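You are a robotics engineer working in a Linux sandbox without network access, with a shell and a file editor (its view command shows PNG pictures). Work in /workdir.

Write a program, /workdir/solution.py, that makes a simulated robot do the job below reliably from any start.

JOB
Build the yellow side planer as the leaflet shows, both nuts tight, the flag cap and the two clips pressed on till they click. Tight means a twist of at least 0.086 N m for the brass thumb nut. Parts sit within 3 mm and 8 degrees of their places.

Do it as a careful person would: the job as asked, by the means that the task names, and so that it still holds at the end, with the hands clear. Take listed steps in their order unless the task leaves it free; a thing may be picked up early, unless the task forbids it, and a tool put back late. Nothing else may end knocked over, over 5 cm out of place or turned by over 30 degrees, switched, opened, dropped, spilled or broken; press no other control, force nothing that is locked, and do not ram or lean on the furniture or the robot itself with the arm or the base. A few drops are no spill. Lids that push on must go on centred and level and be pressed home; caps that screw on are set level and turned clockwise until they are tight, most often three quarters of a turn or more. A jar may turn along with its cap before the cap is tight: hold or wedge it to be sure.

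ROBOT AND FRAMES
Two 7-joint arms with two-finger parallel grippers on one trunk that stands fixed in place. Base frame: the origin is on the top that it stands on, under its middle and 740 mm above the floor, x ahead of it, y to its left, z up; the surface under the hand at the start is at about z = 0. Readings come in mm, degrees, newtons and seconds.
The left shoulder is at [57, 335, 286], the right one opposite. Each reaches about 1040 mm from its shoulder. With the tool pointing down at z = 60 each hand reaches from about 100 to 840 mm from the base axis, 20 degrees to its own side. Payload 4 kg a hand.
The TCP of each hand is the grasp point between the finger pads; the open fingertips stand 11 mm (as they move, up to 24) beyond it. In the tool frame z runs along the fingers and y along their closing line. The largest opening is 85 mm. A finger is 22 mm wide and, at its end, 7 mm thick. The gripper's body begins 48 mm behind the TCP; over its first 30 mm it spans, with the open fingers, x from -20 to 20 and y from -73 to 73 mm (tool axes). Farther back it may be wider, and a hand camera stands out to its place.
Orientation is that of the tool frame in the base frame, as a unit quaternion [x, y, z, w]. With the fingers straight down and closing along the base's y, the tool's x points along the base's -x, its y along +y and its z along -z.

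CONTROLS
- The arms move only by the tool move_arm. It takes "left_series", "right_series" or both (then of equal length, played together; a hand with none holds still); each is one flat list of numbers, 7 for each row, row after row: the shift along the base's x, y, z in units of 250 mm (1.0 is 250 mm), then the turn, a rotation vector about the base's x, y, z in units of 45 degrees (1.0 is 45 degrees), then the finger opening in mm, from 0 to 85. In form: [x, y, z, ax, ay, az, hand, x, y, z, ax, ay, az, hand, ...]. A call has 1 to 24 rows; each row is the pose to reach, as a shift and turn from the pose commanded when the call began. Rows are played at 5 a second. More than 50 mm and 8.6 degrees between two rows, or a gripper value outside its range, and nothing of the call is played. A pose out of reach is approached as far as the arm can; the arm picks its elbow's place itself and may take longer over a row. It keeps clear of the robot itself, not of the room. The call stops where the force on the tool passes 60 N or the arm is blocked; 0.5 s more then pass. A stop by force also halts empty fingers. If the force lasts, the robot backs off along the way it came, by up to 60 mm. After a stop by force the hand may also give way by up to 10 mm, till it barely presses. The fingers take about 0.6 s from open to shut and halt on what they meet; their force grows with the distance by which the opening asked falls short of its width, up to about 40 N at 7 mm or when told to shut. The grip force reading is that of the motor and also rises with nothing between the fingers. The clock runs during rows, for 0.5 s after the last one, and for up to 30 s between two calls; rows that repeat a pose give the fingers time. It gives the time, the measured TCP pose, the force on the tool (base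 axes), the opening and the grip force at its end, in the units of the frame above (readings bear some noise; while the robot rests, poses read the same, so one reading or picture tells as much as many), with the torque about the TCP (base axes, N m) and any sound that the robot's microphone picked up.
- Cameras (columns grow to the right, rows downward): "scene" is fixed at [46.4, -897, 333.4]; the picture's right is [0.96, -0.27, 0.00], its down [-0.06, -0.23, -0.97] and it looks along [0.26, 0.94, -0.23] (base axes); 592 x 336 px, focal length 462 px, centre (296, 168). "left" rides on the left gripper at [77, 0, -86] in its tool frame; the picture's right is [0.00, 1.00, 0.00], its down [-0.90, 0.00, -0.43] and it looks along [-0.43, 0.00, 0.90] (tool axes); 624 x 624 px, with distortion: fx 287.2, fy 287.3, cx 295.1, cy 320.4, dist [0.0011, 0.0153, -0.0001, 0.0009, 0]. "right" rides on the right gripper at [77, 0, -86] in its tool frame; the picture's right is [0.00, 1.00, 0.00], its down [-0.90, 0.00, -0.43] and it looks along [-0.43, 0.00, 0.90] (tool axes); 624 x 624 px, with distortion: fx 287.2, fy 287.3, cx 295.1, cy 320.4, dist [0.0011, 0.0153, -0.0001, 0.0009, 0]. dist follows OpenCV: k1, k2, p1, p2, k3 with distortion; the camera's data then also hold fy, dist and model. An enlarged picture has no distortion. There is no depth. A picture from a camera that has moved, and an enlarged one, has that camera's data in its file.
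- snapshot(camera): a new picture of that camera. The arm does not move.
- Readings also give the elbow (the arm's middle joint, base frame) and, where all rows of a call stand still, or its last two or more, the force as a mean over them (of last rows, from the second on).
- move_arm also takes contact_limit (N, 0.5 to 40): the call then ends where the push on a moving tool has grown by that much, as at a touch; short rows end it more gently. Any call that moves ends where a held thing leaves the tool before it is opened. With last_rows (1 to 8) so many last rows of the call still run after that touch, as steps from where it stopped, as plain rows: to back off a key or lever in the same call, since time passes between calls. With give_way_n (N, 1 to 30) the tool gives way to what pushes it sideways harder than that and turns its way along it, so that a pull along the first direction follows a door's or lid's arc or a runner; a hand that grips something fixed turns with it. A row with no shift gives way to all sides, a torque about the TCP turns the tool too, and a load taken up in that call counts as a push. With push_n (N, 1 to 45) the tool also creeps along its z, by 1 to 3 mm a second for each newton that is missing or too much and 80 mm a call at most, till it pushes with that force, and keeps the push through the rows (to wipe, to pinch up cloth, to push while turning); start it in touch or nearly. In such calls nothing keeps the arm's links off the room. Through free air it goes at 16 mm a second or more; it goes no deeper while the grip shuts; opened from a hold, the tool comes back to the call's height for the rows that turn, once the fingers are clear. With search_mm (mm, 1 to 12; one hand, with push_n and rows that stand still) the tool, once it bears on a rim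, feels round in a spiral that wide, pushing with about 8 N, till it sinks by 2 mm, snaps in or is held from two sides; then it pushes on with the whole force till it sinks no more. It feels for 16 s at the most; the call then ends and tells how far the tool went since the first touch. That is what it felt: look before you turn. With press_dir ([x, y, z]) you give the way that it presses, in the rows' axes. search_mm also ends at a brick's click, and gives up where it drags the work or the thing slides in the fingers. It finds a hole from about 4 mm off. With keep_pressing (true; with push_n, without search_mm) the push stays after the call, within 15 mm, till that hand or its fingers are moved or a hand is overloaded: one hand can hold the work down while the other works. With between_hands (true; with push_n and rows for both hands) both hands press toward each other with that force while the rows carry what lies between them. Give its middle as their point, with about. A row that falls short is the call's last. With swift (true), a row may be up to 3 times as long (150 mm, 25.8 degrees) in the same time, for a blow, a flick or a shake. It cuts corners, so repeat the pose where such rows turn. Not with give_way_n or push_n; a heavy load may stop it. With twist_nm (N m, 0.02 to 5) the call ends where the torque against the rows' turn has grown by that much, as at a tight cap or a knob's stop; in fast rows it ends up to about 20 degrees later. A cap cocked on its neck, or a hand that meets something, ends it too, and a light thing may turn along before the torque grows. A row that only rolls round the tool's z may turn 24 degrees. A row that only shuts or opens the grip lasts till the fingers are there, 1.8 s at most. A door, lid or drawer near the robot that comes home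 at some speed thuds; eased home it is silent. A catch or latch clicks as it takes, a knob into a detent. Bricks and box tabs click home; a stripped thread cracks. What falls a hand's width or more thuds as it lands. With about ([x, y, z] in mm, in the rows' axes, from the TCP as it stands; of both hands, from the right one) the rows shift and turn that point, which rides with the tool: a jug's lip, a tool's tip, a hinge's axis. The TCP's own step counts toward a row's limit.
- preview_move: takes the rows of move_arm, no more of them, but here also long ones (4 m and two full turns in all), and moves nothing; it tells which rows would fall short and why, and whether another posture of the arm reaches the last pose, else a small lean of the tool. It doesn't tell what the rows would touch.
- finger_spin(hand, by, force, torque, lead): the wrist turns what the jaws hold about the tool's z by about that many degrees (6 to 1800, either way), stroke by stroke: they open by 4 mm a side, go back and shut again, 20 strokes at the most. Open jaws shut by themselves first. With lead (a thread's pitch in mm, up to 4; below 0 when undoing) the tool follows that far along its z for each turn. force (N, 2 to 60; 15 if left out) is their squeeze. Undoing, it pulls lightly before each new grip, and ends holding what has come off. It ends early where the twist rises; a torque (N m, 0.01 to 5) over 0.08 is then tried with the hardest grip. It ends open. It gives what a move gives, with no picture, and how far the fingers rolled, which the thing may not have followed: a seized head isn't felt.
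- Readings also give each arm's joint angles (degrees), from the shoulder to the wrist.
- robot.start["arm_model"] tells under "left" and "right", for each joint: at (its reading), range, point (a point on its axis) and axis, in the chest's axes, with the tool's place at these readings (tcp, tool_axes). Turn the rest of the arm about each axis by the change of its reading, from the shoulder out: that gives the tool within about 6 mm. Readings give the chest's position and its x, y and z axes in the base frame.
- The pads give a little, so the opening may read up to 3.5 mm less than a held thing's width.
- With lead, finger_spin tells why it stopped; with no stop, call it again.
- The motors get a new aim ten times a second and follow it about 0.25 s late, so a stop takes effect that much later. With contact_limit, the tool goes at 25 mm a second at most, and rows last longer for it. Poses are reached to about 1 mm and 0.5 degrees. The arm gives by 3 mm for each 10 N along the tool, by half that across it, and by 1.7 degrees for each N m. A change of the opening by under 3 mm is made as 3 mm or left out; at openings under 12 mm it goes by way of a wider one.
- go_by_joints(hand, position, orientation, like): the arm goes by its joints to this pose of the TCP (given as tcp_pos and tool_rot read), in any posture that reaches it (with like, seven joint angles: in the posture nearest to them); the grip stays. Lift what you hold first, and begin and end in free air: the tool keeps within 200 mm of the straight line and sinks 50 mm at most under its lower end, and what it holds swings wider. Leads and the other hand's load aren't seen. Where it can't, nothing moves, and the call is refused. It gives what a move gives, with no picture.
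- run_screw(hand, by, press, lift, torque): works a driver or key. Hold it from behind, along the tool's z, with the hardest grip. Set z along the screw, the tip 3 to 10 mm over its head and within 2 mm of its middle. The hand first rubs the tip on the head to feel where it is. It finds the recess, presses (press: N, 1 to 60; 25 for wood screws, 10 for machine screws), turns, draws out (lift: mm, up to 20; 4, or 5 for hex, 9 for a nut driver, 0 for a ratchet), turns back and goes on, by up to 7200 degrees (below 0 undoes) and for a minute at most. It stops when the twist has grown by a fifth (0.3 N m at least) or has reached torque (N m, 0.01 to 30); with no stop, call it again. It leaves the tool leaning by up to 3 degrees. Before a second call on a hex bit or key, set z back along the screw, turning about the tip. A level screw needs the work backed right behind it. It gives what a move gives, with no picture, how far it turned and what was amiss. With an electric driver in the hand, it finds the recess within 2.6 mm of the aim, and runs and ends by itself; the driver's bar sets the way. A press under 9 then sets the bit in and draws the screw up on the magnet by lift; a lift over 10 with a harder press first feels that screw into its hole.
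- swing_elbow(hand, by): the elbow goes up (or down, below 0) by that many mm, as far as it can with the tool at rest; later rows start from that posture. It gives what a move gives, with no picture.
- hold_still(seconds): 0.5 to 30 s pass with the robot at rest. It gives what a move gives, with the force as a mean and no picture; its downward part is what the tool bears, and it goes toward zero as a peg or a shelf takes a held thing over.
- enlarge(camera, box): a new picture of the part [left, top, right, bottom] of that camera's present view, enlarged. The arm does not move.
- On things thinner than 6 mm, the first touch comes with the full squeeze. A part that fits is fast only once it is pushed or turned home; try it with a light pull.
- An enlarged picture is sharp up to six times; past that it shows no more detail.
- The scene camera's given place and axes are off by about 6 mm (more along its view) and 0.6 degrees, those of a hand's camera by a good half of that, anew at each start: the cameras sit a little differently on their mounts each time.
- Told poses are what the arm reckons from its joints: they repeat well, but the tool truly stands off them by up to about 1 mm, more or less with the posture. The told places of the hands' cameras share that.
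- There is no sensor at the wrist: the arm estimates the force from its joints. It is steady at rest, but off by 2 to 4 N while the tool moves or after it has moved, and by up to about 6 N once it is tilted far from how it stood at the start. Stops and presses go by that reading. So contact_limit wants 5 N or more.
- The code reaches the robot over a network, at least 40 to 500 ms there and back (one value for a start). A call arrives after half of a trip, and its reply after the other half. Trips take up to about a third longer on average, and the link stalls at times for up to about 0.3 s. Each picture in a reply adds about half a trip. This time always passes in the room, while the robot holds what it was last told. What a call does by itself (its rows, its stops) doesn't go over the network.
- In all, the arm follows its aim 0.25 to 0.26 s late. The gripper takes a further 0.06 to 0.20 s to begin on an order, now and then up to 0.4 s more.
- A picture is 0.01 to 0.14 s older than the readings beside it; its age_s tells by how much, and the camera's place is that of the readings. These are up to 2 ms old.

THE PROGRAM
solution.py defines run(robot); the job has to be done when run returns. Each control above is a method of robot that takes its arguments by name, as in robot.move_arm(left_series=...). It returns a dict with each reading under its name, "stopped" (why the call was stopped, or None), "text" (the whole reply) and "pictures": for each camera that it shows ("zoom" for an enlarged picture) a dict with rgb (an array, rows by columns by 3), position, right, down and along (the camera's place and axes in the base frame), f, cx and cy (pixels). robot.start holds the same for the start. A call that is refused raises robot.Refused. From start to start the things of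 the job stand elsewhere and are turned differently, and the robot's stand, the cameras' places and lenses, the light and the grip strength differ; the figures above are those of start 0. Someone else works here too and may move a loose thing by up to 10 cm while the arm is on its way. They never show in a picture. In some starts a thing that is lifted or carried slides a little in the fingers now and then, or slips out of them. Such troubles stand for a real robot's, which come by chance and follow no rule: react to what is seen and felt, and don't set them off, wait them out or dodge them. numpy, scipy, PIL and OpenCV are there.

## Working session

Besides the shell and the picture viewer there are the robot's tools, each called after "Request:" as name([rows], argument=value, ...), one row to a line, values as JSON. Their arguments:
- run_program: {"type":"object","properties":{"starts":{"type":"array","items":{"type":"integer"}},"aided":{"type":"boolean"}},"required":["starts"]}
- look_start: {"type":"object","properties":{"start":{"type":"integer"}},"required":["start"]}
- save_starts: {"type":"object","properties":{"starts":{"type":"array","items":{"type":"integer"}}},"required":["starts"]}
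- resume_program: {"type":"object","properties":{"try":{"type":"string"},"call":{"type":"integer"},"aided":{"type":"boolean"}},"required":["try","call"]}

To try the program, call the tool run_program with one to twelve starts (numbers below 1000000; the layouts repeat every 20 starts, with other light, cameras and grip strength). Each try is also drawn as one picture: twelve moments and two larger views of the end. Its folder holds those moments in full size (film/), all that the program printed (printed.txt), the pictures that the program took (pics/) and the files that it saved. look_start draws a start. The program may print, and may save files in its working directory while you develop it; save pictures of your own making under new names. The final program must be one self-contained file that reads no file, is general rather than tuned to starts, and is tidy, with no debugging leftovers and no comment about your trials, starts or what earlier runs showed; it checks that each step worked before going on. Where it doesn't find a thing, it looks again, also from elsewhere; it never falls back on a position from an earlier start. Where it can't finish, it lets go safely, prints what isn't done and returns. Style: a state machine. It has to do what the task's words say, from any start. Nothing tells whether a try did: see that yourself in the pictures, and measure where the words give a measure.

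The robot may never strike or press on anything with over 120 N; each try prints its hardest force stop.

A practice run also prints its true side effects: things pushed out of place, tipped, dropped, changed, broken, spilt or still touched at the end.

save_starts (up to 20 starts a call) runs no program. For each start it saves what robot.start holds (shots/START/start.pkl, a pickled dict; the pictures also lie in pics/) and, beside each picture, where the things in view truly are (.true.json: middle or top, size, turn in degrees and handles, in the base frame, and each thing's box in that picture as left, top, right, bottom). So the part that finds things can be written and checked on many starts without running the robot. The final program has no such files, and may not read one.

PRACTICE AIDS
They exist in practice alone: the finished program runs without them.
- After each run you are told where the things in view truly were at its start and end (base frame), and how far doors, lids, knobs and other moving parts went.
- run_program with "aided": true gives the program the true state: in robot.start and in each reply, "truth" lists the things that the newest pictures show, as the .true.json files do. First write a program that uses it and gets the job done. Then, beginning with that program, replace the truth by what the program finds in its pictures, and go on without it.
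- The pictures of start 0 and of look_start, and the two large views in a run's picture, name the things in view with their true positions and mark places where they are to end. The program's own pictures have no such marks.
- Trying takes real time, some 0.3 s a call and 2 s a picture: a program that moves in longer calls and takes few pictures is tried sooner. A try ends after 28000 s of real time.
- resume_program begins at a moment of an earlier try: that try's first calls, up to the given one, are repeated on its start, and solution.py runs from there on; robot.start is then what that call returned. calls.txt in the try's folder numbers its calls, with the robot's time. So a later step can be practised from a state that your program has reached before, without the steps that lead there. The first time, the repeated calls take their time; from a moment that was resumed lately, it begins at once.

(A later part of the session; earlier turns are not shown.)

```bash
cd /workdir && cat src/c_fit.py src/d_arm.py
```

```text
# ---------------------------------------------------------------- fitting shapes to pictures

PIXEL_ORIGIN = 0.0
EDGE_FLOOR = 0.012      # the contrast from which a step in a picture counts as an edge
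EDGE_DOUBT = 4.0        # neighbouring edge points err together, so each counts for less


class View:
    """A picture without distortion, its camera's pose, and the (shape, pose) pairs that may hide things in it."""

    def __init__(self, picture, camera, screens=(), tool=None):
        self.rgb = picture["rgb"]
        self.f = picture["f"]
        self.centre = np.array([picture["cx"], picture["cy"]]) + PIXEL_ORIGIN
        self.camera = camera
        self.screens = list(screens)
        self.tool = tool
        self.size = np.array(self.rgb.shape[1::-1])

    def smooth(self):
        return cv2.GaussianBlur(self.rgb.astype(np.float32), (0, 0), 0.9)

    @property
    def eye(self):
        return self.camera[:3, 3]

    def project(self, points):
        local = (np.asarray(points, float) - self.eye) @ self.camera[:3, :3]
        depth = np.maximum(local[..., 2], 1.0)
        return self.centre + self.f * local[..., :2] / depth[..., None], depth

    def at_height(self, pixels, z):
        flat = (np.asarray(pixels, float) - self.centre) / self.f
        rays = np.concatenate([flat, np.ones_like(flat[..., :1])], axis=-1) @ self.camera[:3, :3].T
        return self.eye + rays * ((z - self.eye[2]) / np.minimum(rays[..., 2], -1e-3))[..., None]

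    def inside(self, pixels, border=0.0):
        return np.all((pixels >= np.reshape(border, (-1, 1))) & (pixels <= self.size - 1 - np.reshape(border, (-1, 1))), axis=-1)

    def sees(self, points, grown=0.5):
        seen = self.inside(self.project(points)[0], 2.0)
        for shape, T in self.screens:
            seen &= ~shape.hides(T, self.eye, points, grown)
        return seen

    def outlines(self, shape, T):
        """For each solid: its outline's corners in the shape's frame, their pixels, and the rounding in pixels."""
        for solid in shape.solids:
            pixels, depth = self.project(apply(T, solid.corners))
            order = cv2.convexHull(pixels.astype(np.float32), returnPoints=False)[:, 0]
            yield solid, solid.corners[order], pixels[order], solid.rounding * self.f / depth.mean()

    def mask(self, shape, T, grown=0.0):
        image = np.zeros(self.size[::-1], np.uint8)
        scale = self.f / self.project(T[:3, 3])[1]
        for _, _, pixels, rounding in self.outlines(shape, T):
            polygon = np.round(np.clip(pixels, -2e4, 2e4) * 8).astype(np.int32)
            cv2.fillConvexPoly(image, polygon, 1, shift=3)
            width = int(min(2 * (rounding + grown * scale), 200))
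            if width > 1:
                cv2.polylines(image, [polygon], True, 1, width, shift=3)
        return image.astype(bool)


def outward(pixels):
    """Outward normals of the sides of a convex polygon, and the sides' lengths."""
    sides = np.roll(pixels, -1, axis=0) - pixels
    normals = unit(sides[:, ::-1] * (1, -1))
    if np.sum(normals * (pixels - pixels.mean(axis=0))) < 0:
        normals = -normals
    return normals, np.linalg.norm(sides, axis=1)


def edge_points(shape, T, view, spacing=5.0):
    """Where the shape's edges ought to show: points (shape's frame), picture normals, and which are outline."""
    outlines = [(s, c, p, r) + outward(p) for s, c, p, r in view.outlines(shape, T)]
    points, normals = [np.zeros((0, 3))], [np.zeros((0, 2))]
    for solid, corners, pixels, rounding, side_normals, lengths in outlines:
        if not solid.outlined:
            continue
        ends = np.cumsum(lengths)
        along = np.arange(spacing / 2, ends[-1], max(spacing, ends[-1] / 400))
        side = np.searchsorted(ends, along)
        share = (1 - (ends[side] - along) / np.maximum(lengths[side], 1e-9))[:, None]
        local = corners[side] * (1 - share) + corners[(side + 1) % len(corners)] * share
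        normal = side_normals[side]
        world = apply(T, local)
        lines = view.project(world)[0] - view.centre
        across = unit(np.c_[normal, -np.sum(normal * lines, axis=1) / view.f]) @ view.camera[:3, :3].T
        local = local + solid.rounding * across @ T[:3, :3]
        at = view.project(apply(T, local))[0]
        free = np.ones(len(at), bool)
        for other, _, polygon, grown, other_normals, _ in outlines:
            if other is not solid:
                free &= (at @ other_normals.T - np.sum(polygon * other_normals, axis=1)).max(axis=1) > grown + 1.5
        points.append(local[free])
        normals.append(normal[free])
    count = sum(map(len, points))
    if len(shape.marks):
        world = apply(T, shape.marks[:, :3])
        facing = np.sum(unit(view.eye - world) * (shape.marks[:, 6:] @ T[:3, :3].T), axis=1) > 0.2
        facing &= ~shape.hides(T, view.eye, world + shape.marks[:, 6:] @ T[:3, :3].T * 0.3)
        shown = shape.marks[facing]
        direction = view.project(apply(T, shown[:, :3] + 0.1 * shown[:, 3:6]))[0] - view.project(world[facing])[0]
        points.append(shown[:, :3])
        normals.append(unit(direction[:, ::-1] * (1, -1)))
    points, normals = np.vstack(points), np.vstack(normals)
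    outline = np.arange(len(points)) < count
    seen = view.sees(apply(T, points)) if len(points) else np.zeros(0, bool)
    return points[seen], normals[seen], outline[seen]


def sample(image, pixels):
    pixels = pixels.astype(np.float32)
    return cv2.remap(image, pixels[..., 0], pixels[..., 1], cv2.INTER_LINEAR, borderMode=cv2.BORDER_REPLICATE)


class Edges:
    """The strongest steps in a picture across each expected edge point."""

    KEPT = 4

    def __init__(self, shape, T, view, reach, likeness=None):
        self.view = view
        self.points, self.normals, self.outline = edge_points(shape, T, view)
        self.found = self.strength = np.zeros((0, self.KEPT))
        if not len(self.points):
            return
        pixels, depth = view.project(apply(T, self.points))
        half = int(np.clip(reach * view.f / np.median(depth), 3, 70)) + 3
        steps = np.arange(-half, half + 1)
        line = pixels[:, None] + self.normals[:, None] * steps[:, None]
        aside = self.normals[:, None, ::-1] * (1.5, -1.5)
        profile = sum(sample(view.smooth, line + k * aside) for k in (-1, 0, 1)) / 3
        change = (profile[:, 2:] - profile[:, :-2]) / 2
        height = np.linalg.norm(change, axis=2)
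        contrast = np.linalg.norm(change / (profile[:, 1:-1] + 25), axis=2)
        middle, before, after = height[:, 1:-1], height[:, :-2], height[:, 2:]
        strength = np.where((middle >= before) & (middle > after), contrast[:, 1:-1], 0.0)
        if likeness is not None:
            inner = sample(likeness, line[:, 2:-2] - 3 * self.normals[:, None])
            outer = sample(likeness, line[:, 2:-2] + 3 * self.normals[:, None])
            strength *= np.where(self.outline[:, None], 0.3 + 1.2 * np.clip(inner - outer, -0.15, 1), 1.0)
        fine = 0.5 * (before - after) / np.minimum(before - 2 * middle + after, -1e-6)
        best = np.argsort(-strength, axis=1)[:, :self.KEPT]
        offsets = np.take_along_axis(steps[2:-2] + np.clip(fine, -0.5, 0.5), best, axis=1)
        self.found = np.sum(pixels * self.normals, axis=1)[:, None] + offsets
        self.strength = np.take_along_axis(strength, best, axis=1)

    def misses(self, T):
        """Distance (mm) from each expected point to each step, and its change with a nudge of T."""
        world = apply(T, self.points)
        pixels, depth = self.view.project(world)
        lines = (pixels - self.view.centre) / self.view.f
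        across = np.c_[self.normals, -np.sum(self.normals * lines, axis=1)] @ self.view.camera[:3, :3].T
        slope = np.c_[across, np.radians(np.cross(world - T[:3, 3], across))]
        return (self.found - np.sum(pixels * self.normals, axis=1)[:, None]) * (depth / self.view.f)[:, None], slope

    def pulls(self, T, spread):
        """The likeliest step for each point: its miss, its weight and the slope."""
        miss, slope = self.misses(T)
        strongest = self.strength.max(axis=1, keepdims=True) + 1e-9
        belief = self.strength ** 2 / (self.strength ** 2 + EDGE_FLOOR ** 2) * (0.15 + 0.85 * self.strength / strongest)
        belief = belief * np.exp(-0.5 * (miss / spread) ** 2)
        best = belief.argmax(axis=1)[:, None]
        return np.take_along_axis(miss, best, axis=1)[:, 0], np.take_along_axis(belief, best, axis=1)[:, 0], slope


@dataclass
class Fit:
    pose: np.ndarray
    support: float        # the share of expected edge points that the pictures bear out
    count: int            # how many edge points were in view


def fit_shape(shape, T, views, sigma, reach=2.0, expected=None, likeness=None):
    """Moves a shape until its edges lie on those of the views.

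    sigma tells how far (mm, degrees; the views' axes) it may be from `expected`, which is T if left out.
    """
    expected = T if expected is None else expected
    stiffness = np.diag(1 / np.square(np.asarray(sigma, float)))
    likeness = likeness or [None] * len(views)
    pixel = max(view.project(T[:3, 3])[1] / view.f for view in views)
    finest = max(0.15, 0.7 * pixel)
    spreads = [max(finest, reach * 0.6 ** k) for k in range(max(0, int(np.log(reach / finest) / 0.51)) + 3)]
    for spread in spreads:
        edges = [Edges(shape, T, view, 2 * spread, like) for view, like in zip(views, likeness)]
        edges = [e for e in edges if len(e.points)]
        if not edges:
            return Fit(T, 0.0, 0)
        for _ in range(4):
            miss, weight, slope = (np.concatenate(x) for x in zip(*(e.pulls(T, spread) for e in edges)))
            scaled = slope.T * (weight / (EDGE_DOUBT * spread) ** 2)
            T = nudged(T, np.linalg.solve(scaled @ slope + stiffness,
                                          scaled @ miss + stiffness @ step_between(T, expected)))
    weight = np.concatenate([e.pulls(T, 2 * finest)[1] for e in edges])
    return Fit(T, float(weight.mean()), len(weight))


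# ---------------------------------------------------------------- the arms

class Setback(Exception):
    """A move did not go as planned; the step has to be taken up anew."""


class Chain:
    """An arm's kinematics."""

    SWIVELS = (0, -35, 35, -70, 70)

    def __init__(self, model, chest):
        self.limits = np.array(model["range"])
        self.axes, self.points = unit(model["axis"]), np.array(model["point"]) + chest
        self.home = pose(np.array(model["tool_axes"]).T, np.array(model["tcp"]) + chest)
        self.home, self.points, self.axes = self.forward(-np.array(model["at"]))
        self.signs = np.sign(self.axes.sum(axis=1))
        self.shoulder = np.r_[self.points[0, :2], self.points[1, 2]]
        self.wrist = apply(inv(self.home), self.points[5])

    def forward(self, joints):
        """The tool's pose, and a point on each joint's axis with its direction."""
        rot, at, points, axes = np.eye(3), np.zeros(3), np.empty((7, 3)), np.empty((7, 3))
        for k, (point, axis) in enumerate(zip(self.points, self.axes)):
            points[k], axes[k] = rot @ point + at, rot @ axis
            rot = rot @ rotation(axis * joints[k])
            at = points[k] - rot @ point
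        return pose(rot, at) @ self.home, points, axes

    def follow(self, joints, goal, rounds=2):
        """The joints after a short step to the goal, made with the least joint motion."""
        for _ in range(rounds):
            tool, points, axes = self.forward(joints)
            slope = np.r_[np.radians(np.cross(axes, tool[:3, 3] - points)).T, axes.T]
            joints = joints + slope.T @ np.linalg.solve(slope @ slope.T + 1e-4 * np.eye(6), step_between(tool, goal))
        return joints

    def strain(self, joints):
        """Grows toward the joints' limits, and is infinite close to them."""
        spare = np.minimum(joints - self.limits[:, 0], self.limits[:, 1] - joints)
        if spare.min() < 3.0:
            return np.inf
        return float(np.sum(np.clip(1 - spare / (30, 20, 30, 12, 40, 15, 25), 0, 1) ** 2)
                     + 0.3 * (joints[2] / 70) ** 2 + 0.3 * (joints[4] / 90) ** 2)

    def postures(self, goal):
        """Rough joint angles that reach the goal with the elbow up, the easiest first."""
        upper, fore = np.diff(self.points[[1, 3, 5], 2])
        x, y, z = apply(goal, self.wrist) - self.shoulder
        bend = (x * x + y * y + z * z - upper ** 2 - fore ** 2) / (2 * upper * fore)
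        found = []
        for swivel in np.radians(self.SWIVELS) if abs(bend) < 0.95 else ():
            out = fore * np.sqrt(1 - bend ** 2)
            if x * x + y * y <= (out * np.sin(swivel)) ** 2:
                continue
            ahead = np.sqrt(x * x + y * y - (out * np.sin(swivel)) ** 2)
            arm = np.degrees([np.arctan2(y, x) - np.arctan2(out * np.sin(swivel), ahead),
                              np.arctan2(ahead, z) - np.arctan2(out * np.cos(swivel), upper + fore * bend),
                              swivel, np.arccos(bend)])
            rest = functools.reduce(np.matmul, [rotation(axis * a) for axis, a in zip((EZ, EY, EZ, EY), arm)]).T
            rest = rest @ goal[:3, :3] @ self.home[:3, :3].T
            for s in (1, -1):
                wrist = np.degrees([np.arctan2(s * rest[1, 2], s * rest[0, 2]), s * np.arccos(np.clip(rest[2, 2], -1, 1)),
                                    np.arctan2(s * rest[2, 1], -s * rest[2, 0])])
                joints = np.r_[arm, wrist] * self.signs
                found.append((self.strain(joints), joints))
        return sorted((entry for entry in found if entry[0] < np.inf), key=lambda entry: entry[0])

    def bones(self, joints):
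        """Centres of balls that fill the arm: six for the upper arm, then the forearm and the wrist."""
        tool, points, _ = self.forward(joints)
        return np.vstack([np.linspace(points[1], points[3], 6), np.linspace(points[3], points[5], 6)[1:],
                          np.linspace(points[5], apply(tool, (0, 0, -170)), 4)[1:]])


def line(start, goal, step, turn_step):
    """Poses from the start (left out) to the goal."""
    change = step_between(start, goal)
    count = int(max(np.linalg.norm(change[:3]) / step, np.linalg.norm(change[3:]) / turn_step) + 0.999) or 1
    return [nudged(start, change * k / count) for k in range(1, count + 1)]


class Link:
    """The robot, and its newest readings."""

    def __init__(self, robot):
        self.robot = robot
        self.readings = robot.start

    def call(self, control, **arguments):
        try:
            reply = getattr(self.robot, control)(**arguments)
        except self.robot.Refused as refusal:
            raise Setback(f"{control} was refused: {refusal}") from refusal
        if "left_tcp_pos" in reply:
            self.readings = reply
        return reply


class Arm:
    """One arm with its hand and camera. Poses are in the frame that both arms share."""

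    PITCH = np.radians(25.5)
    NOMINAL_MOUNT = pose(np.c_[EY, (-np.cos(PITCH), 0, -np.sin(PITCH)), (-np.sin(PITCH), 0, np.cos(PITCH))], (77, 0, -86))

    def __init__(self, link, name):
        start = link.robot.start
        self.link = link
        self.name = name
        self.chain = Chain(start["arm_model"][name], np.array(start["chest position"]))
        self.lens = start["pictures"][name]
        self.mount = self.NOMINAL_MOUNT
        self.offset = np.zeros(3)           # from what this arm tells to the shared frame
        self.aim = self.tool                # the pose last commanded
        self.opening = min(85.0, self.width)

    def reading(self, what):
        return np.array(self.link.readings[f"{self.name}_{what}"], float)

    @property
    def tool(self):
        return pose(Rotation.from_quat(self.reading("tool_rot")).as_matrix(), self.reading("tcp_pos") + self.offset)

    @property
    def joints(self):
        return self.reading("joint angles")

    @property
    def width(self):
        return float(self.reading("grip_width"))

    def play(self, poses, openings=None, **options):
        """Runs through the poses, one for each row. Returns the last reply; a stop ends the run."""
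        openings = [self.opening] * len(poses) if openings is None else openings
        for first in range(0, len(poses), 24):
            chunk, widths = poses[first:first + 24], openings[first:first + 24]
            rows = [np.r_[step_between(self.aim, goal) / (250, 250, 250, 45, 45, 45), width] for goal, width in zip(chunk, widths)]
            reply = self.link.call("move_arm", **{f"{self.name}_series": np.ravel(rows).tolist()}, **options)
            self.aim, self.opening = chunk[-1], widths[-1]
            if reply["stopped"] or options.keys() & {"push_n", "give_way_n"} or "out of reach" in reply["text"]:
                self.aim = self.tool
            if reply["stopped"]:
                break
        return reply

    def move(self, *goals, step=30.0, **options):
        """Goes through the goals in straight lines, in free air."""
        poses = [self.aim]
        for goal in goals:
            poses += line(poses[-1], goal, step, 6.0)
        reply = self.play(poses[1:], **options)
        miss = step_between(self.tool, goals[-1])
        if reply["stopped"] or np.linalg.norm(miss[:3]) > 6 or np.linalg.norm(miss[3:]) > 3:
            self.aim = self.tool
            raise Setback(f"the {self.name} arm was stopped: {reply['stopped'] or 'it fell short'}")

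    def feel(self, goal, force, step=3.0):
        """Goes straight toward the goal till it meets that force. Tells whether it did."""
        return bool(self.play(line(self.aim, goal, step, 2.0), contact_limit=force)["stopped"])

    def set_opening(self, opening):
        self.play([self.aim], [float(np.clip(opening, 0, 85))])

    def go_by_joints(self, goal, joints):
        reply = self.link.call("go_by_joints", hand=self.name, position=(goal[:3, 3] - self.offset).tolist(),
                               orientation=Rotation.from_matrix(goal[:3, :3]).as_quat().tolist(), like=joints.tolist())
        self.aim = goal
        if reply["stopped"] or np.linalg.norm(step_between(self.tool, goal)) > 6:
            self.aim = self.tool
            raise Setback(f"the {self.name} arm was stopped: {reply['stopped'] or 'it fell short'}")

    def look(self, points=None, border=6.0):
        """A view that takes in the points with a border (mm), or all that the camera sees."""
        size = self.lens["rgb"].shape[0]
        middle, half = np.full(2, size / 2), size / 2
        if points is not None:
            pixels, depth = View(self.lens, self.tool @ self.mount).project(points)
            low, high = np.clip([pixels.min(axis=0), pixels.max(axis=0)], 0, size)
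            half = np.clip((high - low).max() / 2 + border * self.lens["f"] / np.median(depth), size / 12, size / 2)
            middle = np.clip((low + high) / 2, half, size - half)
        window = [int(round(v)) for v in np.r_[middle - half, middle + half]]
        picture = self.link.call("enlarge", camera=self.name, box=window)["pictures"]["zoom"]
        u, _, vt = np.linalg.svd(np.c_[picture["right"], picture["down"], picture["along"]])
        tool = pose(u @ vt @ self.NOMINAL_MOUNT[:3, :3].T, self.tool[:3, 3])
        return View(picture, tool @ self.mount, [(hand_shape(round(self.width, 1)), tool)], tool)
```

```bash
cd /workdir && cat src/e_kinds.py src/f_world.py src/g_plan.py
```

```text
# ---------------------------------------------------------------- how each kind of part lies, is held and goes on

@dataclass(eq=False)
class Grip:
    tool: np.ndarray        # the tool's pose in the part's frame
    width: float
    aside: float            # how far off the pads' middle line the part is held
    cost: float


TILTS = [base + tilt for base in (0, 90, 180, 270) for tilt in (-30, -20, -10, 0, 10, 20, 30, 37, 45, 53)]


def grips(anchors, yaws, width, insets, tilts=TILTS, asides=(0,), cost=0.0):
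    """Grips that hold an anchor an inset behind the fingertips, and aside of the pads' middle line.

    With no yaw and no tilt the tool points down the part's z and closes along its y.
    """
    found = []
    for anchor, yaw, tilt, inset, aside in itertools.product(anchors, yaws, tilts, insets, asides):
        tool = shift(*anchor) @ turn(EZ, yaw) @ turn(EY, 180 + tilt) @ shift(aside, 0, inset - fingertip(width - 2))
        found.append(Grip(tool, width, aside, cost + abs(inset - insets[0]) / 8 + abs(aside) / 8))
    return found


@dataclass(eq=False)
class Kind:
    name: str
    shape: Shape
    colour: str
    grips: list
    rests: list                     # the turns in which it lies on a top, the usual one first
    symmetry: int = 1               # in how many turns about its z it looks the same
    engages: float = 10.0           # how far above its seat it meets what guides it
    drops: float = 0.0              # from how far above its seat it may be let go
    squeeze: float = 85.0           # by how much the opening asked falls short of its width
    steepest: float = 62.0          # how far the tool may lean as it is set in place


UPRIGHT, ON_SIDE, UPSIDE_DOWN = np.eye(4), turn(EY, 90), turn(EY, 180)
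ROUND = 24
ALL_ROUND = range(0, 360, 360 // ROUND)
ACROSS_X, ACROSS_Y = (90, 270), (0, 180)
ASIDES = (0, -5, 5)


def foam_kind(name, length):
    places = (0, -10, 10) if length < 60 else (0,)
    holds = [g for y in places for g in grips([(0, y, 14)], ACROSS_X, 49, (3, 6, 9), TILTS[1:8], cost=abs(y) / 25)]
    if length < 60:
        holds += [g for x in places for g in grips([(x, 0, 14)], ACROSS_Y, 49, (3, 6, 9), TILTS[1:8], cost=abs(x) / 25)]
    return Kind(name, foam_shape(length), "white", holds, [UPRIGHT], 4 if length < 60 else 2, drops=6, squeeze=3)


def bracket_kind(name, post, height):
    holds = grips([(0, post, min(height - 8, 30))], ACROSS_X, 12, (7, 4))
    holds += grips([(0, post, min(height - 8, 30))], ACROSS_Y, 12, (7, 4), cost=1.0)
    return Kind(name, bracket_shape(post, height), "black", holds,
                [UPRIGHT, turn(EY, 90), turn(EY, -90), turn(EX, -90)], engages=16, drops=2, steepest=35)


SLUG = Kind("slug", slug_shape(), "grey",
            grips([(0, 0, 14)], ALL_ROUND, 15, (3, 6), asides=ASIDES) + grips([(0, 0, 9)], ALL_ROUND, 15, (5, 3), cost=0.5),
            [UPRIGHT, ON_SIDE], ROUND, drops=6)
LONG_FOAM, SHORT_FOAM = foam_kind("long foam float", 114), foam_kind("short foam float", 49)
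COVER = Kind("cover", cover_shape(), "yellow", grips([(-30, -8, 21)], ACROSS_X, 10, (6,), (0, 15)), [UPRIGHT],
             engages=29, steepest=20)
TOW_ARM, TAIL_BRACKET = bracket_kind("tow arm", 38, 49.5), bracket_kind("tail bracket", 36, 21.2)
NUT = Kind("thumb nut", nut_shape(), "brass", grips([(0, 0, 7)], ALL_ROUND, 18, (4.5, 2.5), asides=ASIDES),
           [UPRIGHT, UPSIDE_DOWN, ON_SIDE], ROUND, engages=10, steepest=3)
FLAG = Kind("flag", flag_shape(), "orange", grips([(0, 0, 5)], ACROSS_Y, 16, (3.5, 2), range(-15, 31, 15)), [UPRIGHT],
            engages=18, drops=3, steepest=20)
CAP = Kind("flag cap", cap_shape(), "black", grips([(0, 0, 5.5)], ALL_ROUND, 13.5, (4, 2), asides=ASIDES),
           [UPRIGHT, UPSIDE_DOWN, ON_SIDE], ROUND, steepest=20)
RED_CLIP, BLUE_CLIP = (Kind(f"{colour} clip", clip_shape(), colour,
                            grips([(0, 0, 16)], ACROSS_Y, 15, (4, 2, 7)) + grips([(0, 0, 28)], ACROSS_X, 14, (12,), (0,)),
                            [ON_SIDE, UPRIGHT], 2, engages=9.5) for colour in ("red", "blue"))
HULL = Kind("hull", hull_shape(), "yellow", [], [UPRIGHT])

DECK = 26.6                         # the cover's top, in the hull's frame
POCKET_FLOOR = HALF_THICKNESS - POCKET_DEPTH


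@dataclass(eq=False)
class Step:
    kind: Kind
    seat: np.ndarray        # in the hull's frame
    way: str = "set"        # "set", "screw" or "press"


STEPS = [Step(SLUG, shift(x, y, POCKET_FLOOR + 1)) for x, y in SLUG_HOLES] + [
    Step(LONG_FOAM, shift(13, np.mean(POCKETS[0]), POCKET_FLOOR)),
    Step(SHORT_FOAM, shift(13, np.mean(POCKETS[1]), POCKET_FLOOR)),
    Step(COVER, shift(z=DECK - HALF_THICKNESS)),
    Step(TOW_ARM, shift(*STUDS[0], DECK)),
    Step(TAIL_BRACKET, shift(*STUDS[1], DECK)),
    Step(NUT, shift(*STUDS[0], DECK + 6), "screw"),
    Step(NUT, shift(*STUDS[1], DECK + 6), "screw"),
    Step(FLAG, shift(*PIVOT, DECK)),
    Step(CAP, shift(*PIVOT, DECK + 9.3), "press"),
    Step(RED_CLIP, shift(STUDS[0][0], STUDS[0][1] + 38, DECK + 49.5), "press"),
    Step(BLUE_CLIP, shift(STUDS[1][0], STUDS[1][1] + 36, DECK + 21.2), "press")]


# ---------------------------------------------------------------- what stands where

class Pillar(Solid):
    """A solid with all that lies under it: a hand that is clear of it can come straight down."""

    def __init__(self, corners, rounding=0.0):
        corners = np.asarray(corners, float)
        super().__init__(np.vstack([corners, corners * (1, 1, 0) - 60 * EZ]), rounding)
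        self.low, self.high = self.corners.min(axis=0) - rounding, self.corners.max(axis=0) + rounding


class Thing:
    def __init__(self, kind, T):
        self.kind = kind
        self.pose = T
        self.pillars = [Pillar(apply(T, solid.corners), solid.rounding) for solid in kind.shape.solids]

    @property
    def middle(self):
        skin = self.kind.shape.skin()
        return apply(self.pose, (skin.min(axis=0) + skin.max(axis=0)) / 2)


ROOMY = 4.0     # more spare room than this is not worth having


def spare_room(pillars, points, needs):
    """By how much the tightest of the points has more room than it needs."""
    reach = np.max(needs) + ROOMY
    low, high = points.min(axis=0) - reach, points.max(axis=0) + reach
    spare = min(ROOMY, float((points[:, 2] - needs).min()))
    for pillar in pillars:
        if (pillar.low < high).all() and (pillar.high > low).all():
            near = np.flatnonzero(points[:, 2] < pillar.high[2] + reach)
            near = near[((points[near] > pillar.low - reach) & (points[near] < pillar.high + reach)).all(axis=1)]
            if len(near):
                spare = min(spare, float((pillar.gap(points[near]) - needs[near]).min()))
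    return spare


def hand_room(pillars, tool, opening):
    points, needs = hand_probes(round(opening))
    return spare_room(pillars, apply(tool, points), needs)


BOARD = Shape([box((-120, 180), (-380, 380), (-BOARD_TOP, 0))])         # in the hull's frame, as is the next
JIG = Shape([box((-58, 58), (-22, 22), (-1, 10)), box((-22, 22), (-138, 118), (-1, 10))])


class World:
    """The hull in its jig, the parts that are on it, and the loose ones."""

    def __init__(self, hull):
        self.loose = []
        self.built = []             # things, with their poses in the hull's frame
        self.clutter = []           # pillars for what is no part of the job
        self.set_hull(hull)

    def set_hull(self, T):
        self.hull = Thing(HULL, T)
        self.built = [(Thing(thing.kind, T @ seat), seat) for thing, seat in self.built]
        self.bench = [Pillar(apply(T, solid.corners)) for solid in BOARD.solids + JIG.solids]
        leaflet = [(x, y, z - BOARD_TOP) for x, z in ((192, 0), (390, 272), (420, 272)) for y in (-270, 260)]
        self.bench.append(Pillar(apply(T, leaflet)))

    def add_built(self, kind, seat):
        self.built.append((Thing(kind, self.hull.pose @ seat), seat))

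    @contextlib.contextmanager
    def supposing(self, thing, moved):
        """The world as it would be with a loose thing moved."""
        loose = self.loose
        self.loose = [moved if t is thing else t for t in loose]
        try:
            yield
        finally:
            self.loose = loose

    def pillars(self, without=None):
        things = [self.hull] + [thing for thing, _ in self.built] + self.loose
        return self.bench + self.clutter + [p for thing in things if thing is not without for p in thing.pillars]

    def ground(self, points):
        """The height of the board or the mat under the points."""
        local = apply(inv(self.hull.pose), points) * (1, 1, 0) - EZ
        return np.where(BOARD.gap(np.reshape(local, (-1, 3))) < 0, BOARD_TOP, 0.0)


# ---------------------------------------------------------------- planning a pick and its place

LOOK_HEIGHT = 110.0         # over a grip, from where the part is looked at
WALLS = (730.0, 570.0)      # x and y that the arms stay short of
MAST = np.r_[[(0, 0, 25, 58), (35, 0, 100, 45), (-35, 0, 100, 50)], np.linspace((-5, 0, 120, 32), (-190, 0, 760, 32), 17)]
COLUMN = np.array([(0, 0, z, 52) for z in range(0, 201, 25)] + [(0, 0, 250, 72), (0, 0, 295, 72)], float)
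BONE = 50.0
STROKE = 30.0               # how far the hand rolls to either side as it turns a nut


@dataclass(eq=False)
class Goal:
    """Where a part is to be set."""
    pose: np.ndarray
    engages: float = 0.0
    drops: float = 0.0
    steepest: float = 55.0
    stroke: float = 0.0         # how far the hand has to be free to roll there, to either side
    cost: float = 0.0


@dataclass(eq=False)
class Plan:
    arm: Arm
    thing: Thing
    grip: Grip
    goal: Goal
    opening: float
    early: float                # how far above the goal the part is let go
    joints: np.ndarray          # at LOOK_HEIGHT over the grip
    cost: float


def raised(T, by):
    return shift(z=by) @ T


def lean(tool):
    return float(np.degrees(np.arccos(np.clip(-tool[2, 2], -1, 1))))


def parked(arm):
    """Joint angles that keep an arm high and out of the other one's way."""
    return arm.chain.signs * (30 if arm.chain.shoulder[1] > 0 else -55, -8, 0, 98, 0, 90, 0)


class Planner:
    def __init__(self, world, arms):
        self.world = world
        self.arms = arms
        columns = [COLUMN + np.r_[arm.chain.shoulder[:2], 0, 0] for arm in arms]
        self.balls = {}
        for arm, other in (arms, arms[::-1]):
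            bones = other.chain.bones(parked(other))
            hand = apply(other.chain.forward(parked(other))[0], [(0, 0, -110), (0, 0, -30)])
            self.balls[arm] = np.vstack([MAST, *columns, np.c_[bones, np.full(len(bones), BONE)], np.c_[hand, (105, 80)]])

    def fits(self, arm, joints, pillars, load=np.zeros((0, 3))):
        """Whether the arm, its hand and the load (points in the tool's frame) keep clear of the robot and the room."""
        bones, balls = arm.chain.bones(joints), self.balls[arm]
        hand = apply(arm.chain.forward(joints)[0], np.vstack([hand_probes(40)[0][::12], load]))
        upper_arm = np.c_[bones[:5], np.full(5, BONE)]
        return bool((cdist(bones[3:], balls[:, :3]) - balls[:, 3]).min() > BONE + 15
                    and (cdist(hand, np.r_[balls, upper_arm][:, :3]) - np.r_[balls, upper_arm][:, 3]).min() > 10
                    and (bones[:, :2] + BONE < WALLS).all() and (hand[:, :2] < WALLS).all()
                    and spare_room(pillars, bones[3:], np.full(len(bones) - 3, BONE + 10)) >= 0)

    def glide(self, arm, joints, poses, pillars):
        """The joints after rows through the poses, or None if the arm would not get through."""
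        for k, goal in enumerate(poses):
            before, joints = joints, arm.chain.follow(joints, goal)
            if np.abs(joints - before).max() > 22 or arm.chain.strain(joints) == np.inf:
                return None
            if (len(poses) - 1 - k) % 2 == 0 and not self.fits(arm, joints, pillars):
                return None
        return joints

    def route(self, arm, joints, start, goal, pillars, load):
        """A low way up from the start, across, and down to the goal: its poses and the last joints, or None."""
        points = np.vstack([hand_probes(30)[0][::5], load])
        needs = np.full(len(points), 12.0)
        for height in max(start[2, 3] + 25, goal[2, 3]) + np.arange(0, 180, 20):
            first, last = (raised(T, height - T[2, 3]) for T in (start, goal))
            if min(spare_room(pillars, apply(T, points), needs) for T in (first, last)) < 0:
                continue
            up = line(start, first, 25, 5)
            lifted = self.glide(arm, joints, up, pillars)
            if lifted is None:
                return None
            ends = sorted(arm.chain.postures(last), key=lambda entry: entry[0] + np.linalg.norm(entry[1] - lifted) / 60)
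            too_low = False
            for _, end in ends[:2]:
                across = self.sweep(arm.chain, lifted, end, first, last)
                if any(spare_room(pillars, apply(T, points), needs) < 0 for T in across):
                    too_low = True
                    continue
                rest = across + line(last, goal, 25, 5)
                arrived = self.glide(arm, lifted, rest, pillars)
                if arrived is not None:
                    return up + rest, arrived
            if not too_low:
                return None
        return None

    @staticmethod
    def sweep(chain, joints, end, first, last):
        """Level poses from first to last, near the way that the joints would take the tool."""
        count = int(np.abs(end - joints).max() / 3) + 1
        poses = [chain.forward(joints + (end - joints) * k / count)[0] for k in range(count + 1)]
        slips = step_between(poses[0], first), step_between(poses[-1], last)
        kept = [first]
        for k, T in enumerate(poses[1:], 1):
            T = nudged(T, slips[0] * (1 - k / count) + slips[1] * k / count)
            T[2, 3] = last[2, 3]
            if k == count or np.linalg.norm(step_between(kept[-1], T) / (25, 25, 25, 5, 5, 5)) > 0.55:
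                kept += line(kept[-1], T, 30, 6)
        return kept[1:]

    def pick_cost(self, thing, grip):
        """What speaks against taking the thing so, and the opening to come down with."""
        tool = thing.pose @ grip.tool
        others = self.world.pillars(without=thing)
        shut = hand_room(others, tool, grip.width)
        best = (np.inf, 0.0)
        for gap in (6.0, 4.0, 9.0, 2.5) if shut >= 0 else ():
            opening = grip.width + 2 * gap
            spare = min(shut + 2, hand_room(others, tool, opening) + 1, hand_room(thing.pillars, tool, opening) + 2)
            if spare >= 2:
                best = min(best, (max(0.0, 4.5 - spare) * 0.3 + abs(gap - 6) * 0.05, opening))
            if best[0] < 0.2:
                break
        return best

    def place_cost(self, thing, grip, goal):
        """What speaks against setting the thing down so, and how far above the goal it has to be let go."""
        others = self.world.pillars(without=thing)
        for early in np.arange(0, goal.drops + 0.5, 1.0):
            tool = raised(goal.pose @ grip.tool, early)
            spare = min(hand_room(others, tool @ turn(EZ, roll), grip.width + gap)
                        for gap in (0, 8) for roll in np.arange(-goal.stroke, goal.stroke + 1, 15))
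            if spare >= 0:
                return 0.2 * early + 0.1 * max(0.0, 2 - spare), early
        return np.inf, 0.0

    def check(self, arm, thing, grip, goal, early):
        """The joints over the grip from which the arm gets through the whole pick and place, or None."""
        pick, place = thing.pose @ grip.tool, raised(goal.pose @ grip.tool, early)
        over, hover = raised(pick, LOOK_HEIGHT), raised(place, goal.engages + 15 - early)
        pillars = self.world.pillars(without=thing)
        load = apply(inv(grip.tool), thing.kind.shape.skin(6.0))
        for _, rough in arm.chain.postures(pick)[:3]:
            low = arm.chain.follow(rough, pick, 4)
            high = self.fits(arm, low, pillars) and self.glide(arm, low, line(pick, over, 25, 5), pillars)
            if high is False or high is None:
                continue
            way = self.route(arm, low, pick, hover, pillars, load)
            end = way and self.glide(arm, way[1], line(hover, place, 25, 5), pillars)
            if end is not None and abs(end[6]) + goal.stroke < 170:
                return high
        return None

    def plan(self, thing, goals, barred=(), dearest=12.0):
        """The cheapest way to take the thing and set it at one of the goals, or None.

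        `barred` lists arms with tool poses at which a pick has failed.
        """
        strains, picks, places, failures = {}, {}, {}, collections.Counter()
        queue, order = [], itertools.count()

        def key(T):
            return np.round(T[:3] * (50, 50, 50, 2)).astype(int).tobytes()

        def strain(arm, tool):
            if (arm, key(tool)) not in strains:
                strains[arm, key(tool)] = min([entry[0] for entry in arm.chain.postures(tool)], default=np.inf)
            return strains[arm, key(tool)]

        def push(cost, stage, *arguments):
            if cost < dearest:
                heapq.heappush(queue, (cost, next(order), stage, arguments))

        def reach_pick(cost, arm, grip):
            pick = thing.pose @ grip.tool
            if not any(arm is a and np.linalg.norm(step_between(pick, T)) < 12 for a, T in barred):
                far = max(0.0, np.linalg.norm(pick[:2, 3] - arm.chain.shoulder[:2]) - 480) / 200
                push(cost + strain(arm, pick) + far, clear_pick, arm, grip)

        def clear_pick(cost, arm, grip):
            if grip not in picks:
                picks[grip] = self.pick_cost(thing, grip)
            for goal in goals if picks[grip][0] < np.inf else ():
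                place = goal.pose @ grip.tool
                if lean(place) <= goal.steepest and abs(place[2, 1]) < 0.05 and not (goal.stroke and grip.aside):
                    turned = np.linalg.norm(step_between(thing.pose, goal.pose)[3:])
                    push(cost + picks[grip][0] + goal.cost + (lean(place) / 50) ** 2 + turned / 400, clear_place, arm, grip, goal)

        def clear_place(cost, arm, grip, goal):
            place = goal.pose @ grip.tool
            if strain(arm, place) < np.inf:
                if key(place) not in places:
                    places[key(place)] = self.place_cost(thing, grip, goal)
                push(cost + strain(arm, place) + places[key(place)][0], confirm, arm, grip, goal, places[key(place)][1])

        def confirm(cost, arm, grip, goal, early):
            marks = (arm, grip), (arm, key(goal.pose @ grip.tool))
            if max(failures[m] for m in marks) < 2:
                joints = self.check(arm, thing, grip, goal, early)
                if joints is not None:
                    return Plan(arm, thing, grip, goal, picks[grip][1], early, joints, cost)
                failures.update(marks)
            return None

        for grip in thing.kind.grips:
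            pick = thing.pose @ grip.tool
            if lean(pick) < 55 and abs(pick[2, 1]) < 0.45 and pick[2, 0] > -0.45:
                for arm in self.arms:
                    push(grip.cost + (lean(pick) / 35) ** 2 + 4 * abs(pick[2, 1]), reach_pick, arm, grip)
        while queue and failures.total() < 200:
            cost, _, stage, arguments = heapq.heappop(queue)
            plan = stage(cost, *arguments)
            if plan:
                return plan
        return None

    def seats(self, step):
        kind = step.kind
        return [Goal(self.world.hull.pose @ step.seat @ turn(EZ, 360 * k / kind.symmetry), kind.engages, kind.drops,
                     kind.steepest, STROKE if step.way == "screw" else 0.0) for k in range(kind.symmetry)]

    def free_spots(self, thing, count=3):
        """Places on the board with much room around them, for the thing to be set down and taken anew."""
        pillars = [p for p in self.world.pillars(without=thing) if p.high[2] > BOARD_TOP + 2]
        grid = apply(self.world.hull.pose, [(x, y, 3) for x in range(-60, 121, 15) for y in range(-300, 301, 15)])
        room = np.min([p.gap(grid) for p in pillars], axis=0)
        size = np.ptp(thing.kind.shape.skin(), axis=0).max() / 2
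        bases = cdist(grid[:, :2], [arm.chain.shoulder[:2] for arm in self.arms]).min(axis=1)
        worth = np.minimum(room - size, 55) - np.abs(bases - 400) / 6
        spots = []
        for k in np.argsort(-worth):
            if len(spots) < count and room[k] > size + 12 and all(np.linalg.norm(grid[k] - s) > 80 for s in spots):
                spots.append(grid[k])
        return spots

    def stopovers(self, thing, rest):
        """Goals at which the thing lies in that rest on a free spot."""
        shape, goals = thing.kind.shape, []
        middle = apply(inv(thing.pose), thing.middle)
        for rank, spot in enumerate(self.free_spots(thing)):
            for yaw in range(0, 360, 30):
                T = shift(*spot) @ turn(EZ, yaw) @ rest @ shift(*-middle)
                goals.append(Goal(raised(T, BOARD_TOP - shape.lowest(T)), drops=1.0, cost=0.3 * rank))
        return goals

    def by_stopover(self, thing, seats, barred=()):
        """A plan that sets the thing down where it can be taken to its seat, or else is one turn nearer to that."""
        fallback = None
        for rest in thing.kind.rests:
            goals = self.stopovers(thing, rest)
            for _ in range(8):
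                plan = self.plan(thing, goals, barred)
                if plan is None:
                    break
                moved = Thing(thing.kind, plan.goal.pose)
                with self.world.supposing(thing, moved):
                    if self.plan(moved, seats, dearest=7.0):
                        return plan
                if fallback is None and rest[2, 2] > thing.pose[2, 2] + 0.5:
                    fallback = plan
                goals = [g for g in goals if np.linalg.norm(step_between(g.pose, plan.goal.pose)[3:]) > 35]
        return fallback
```

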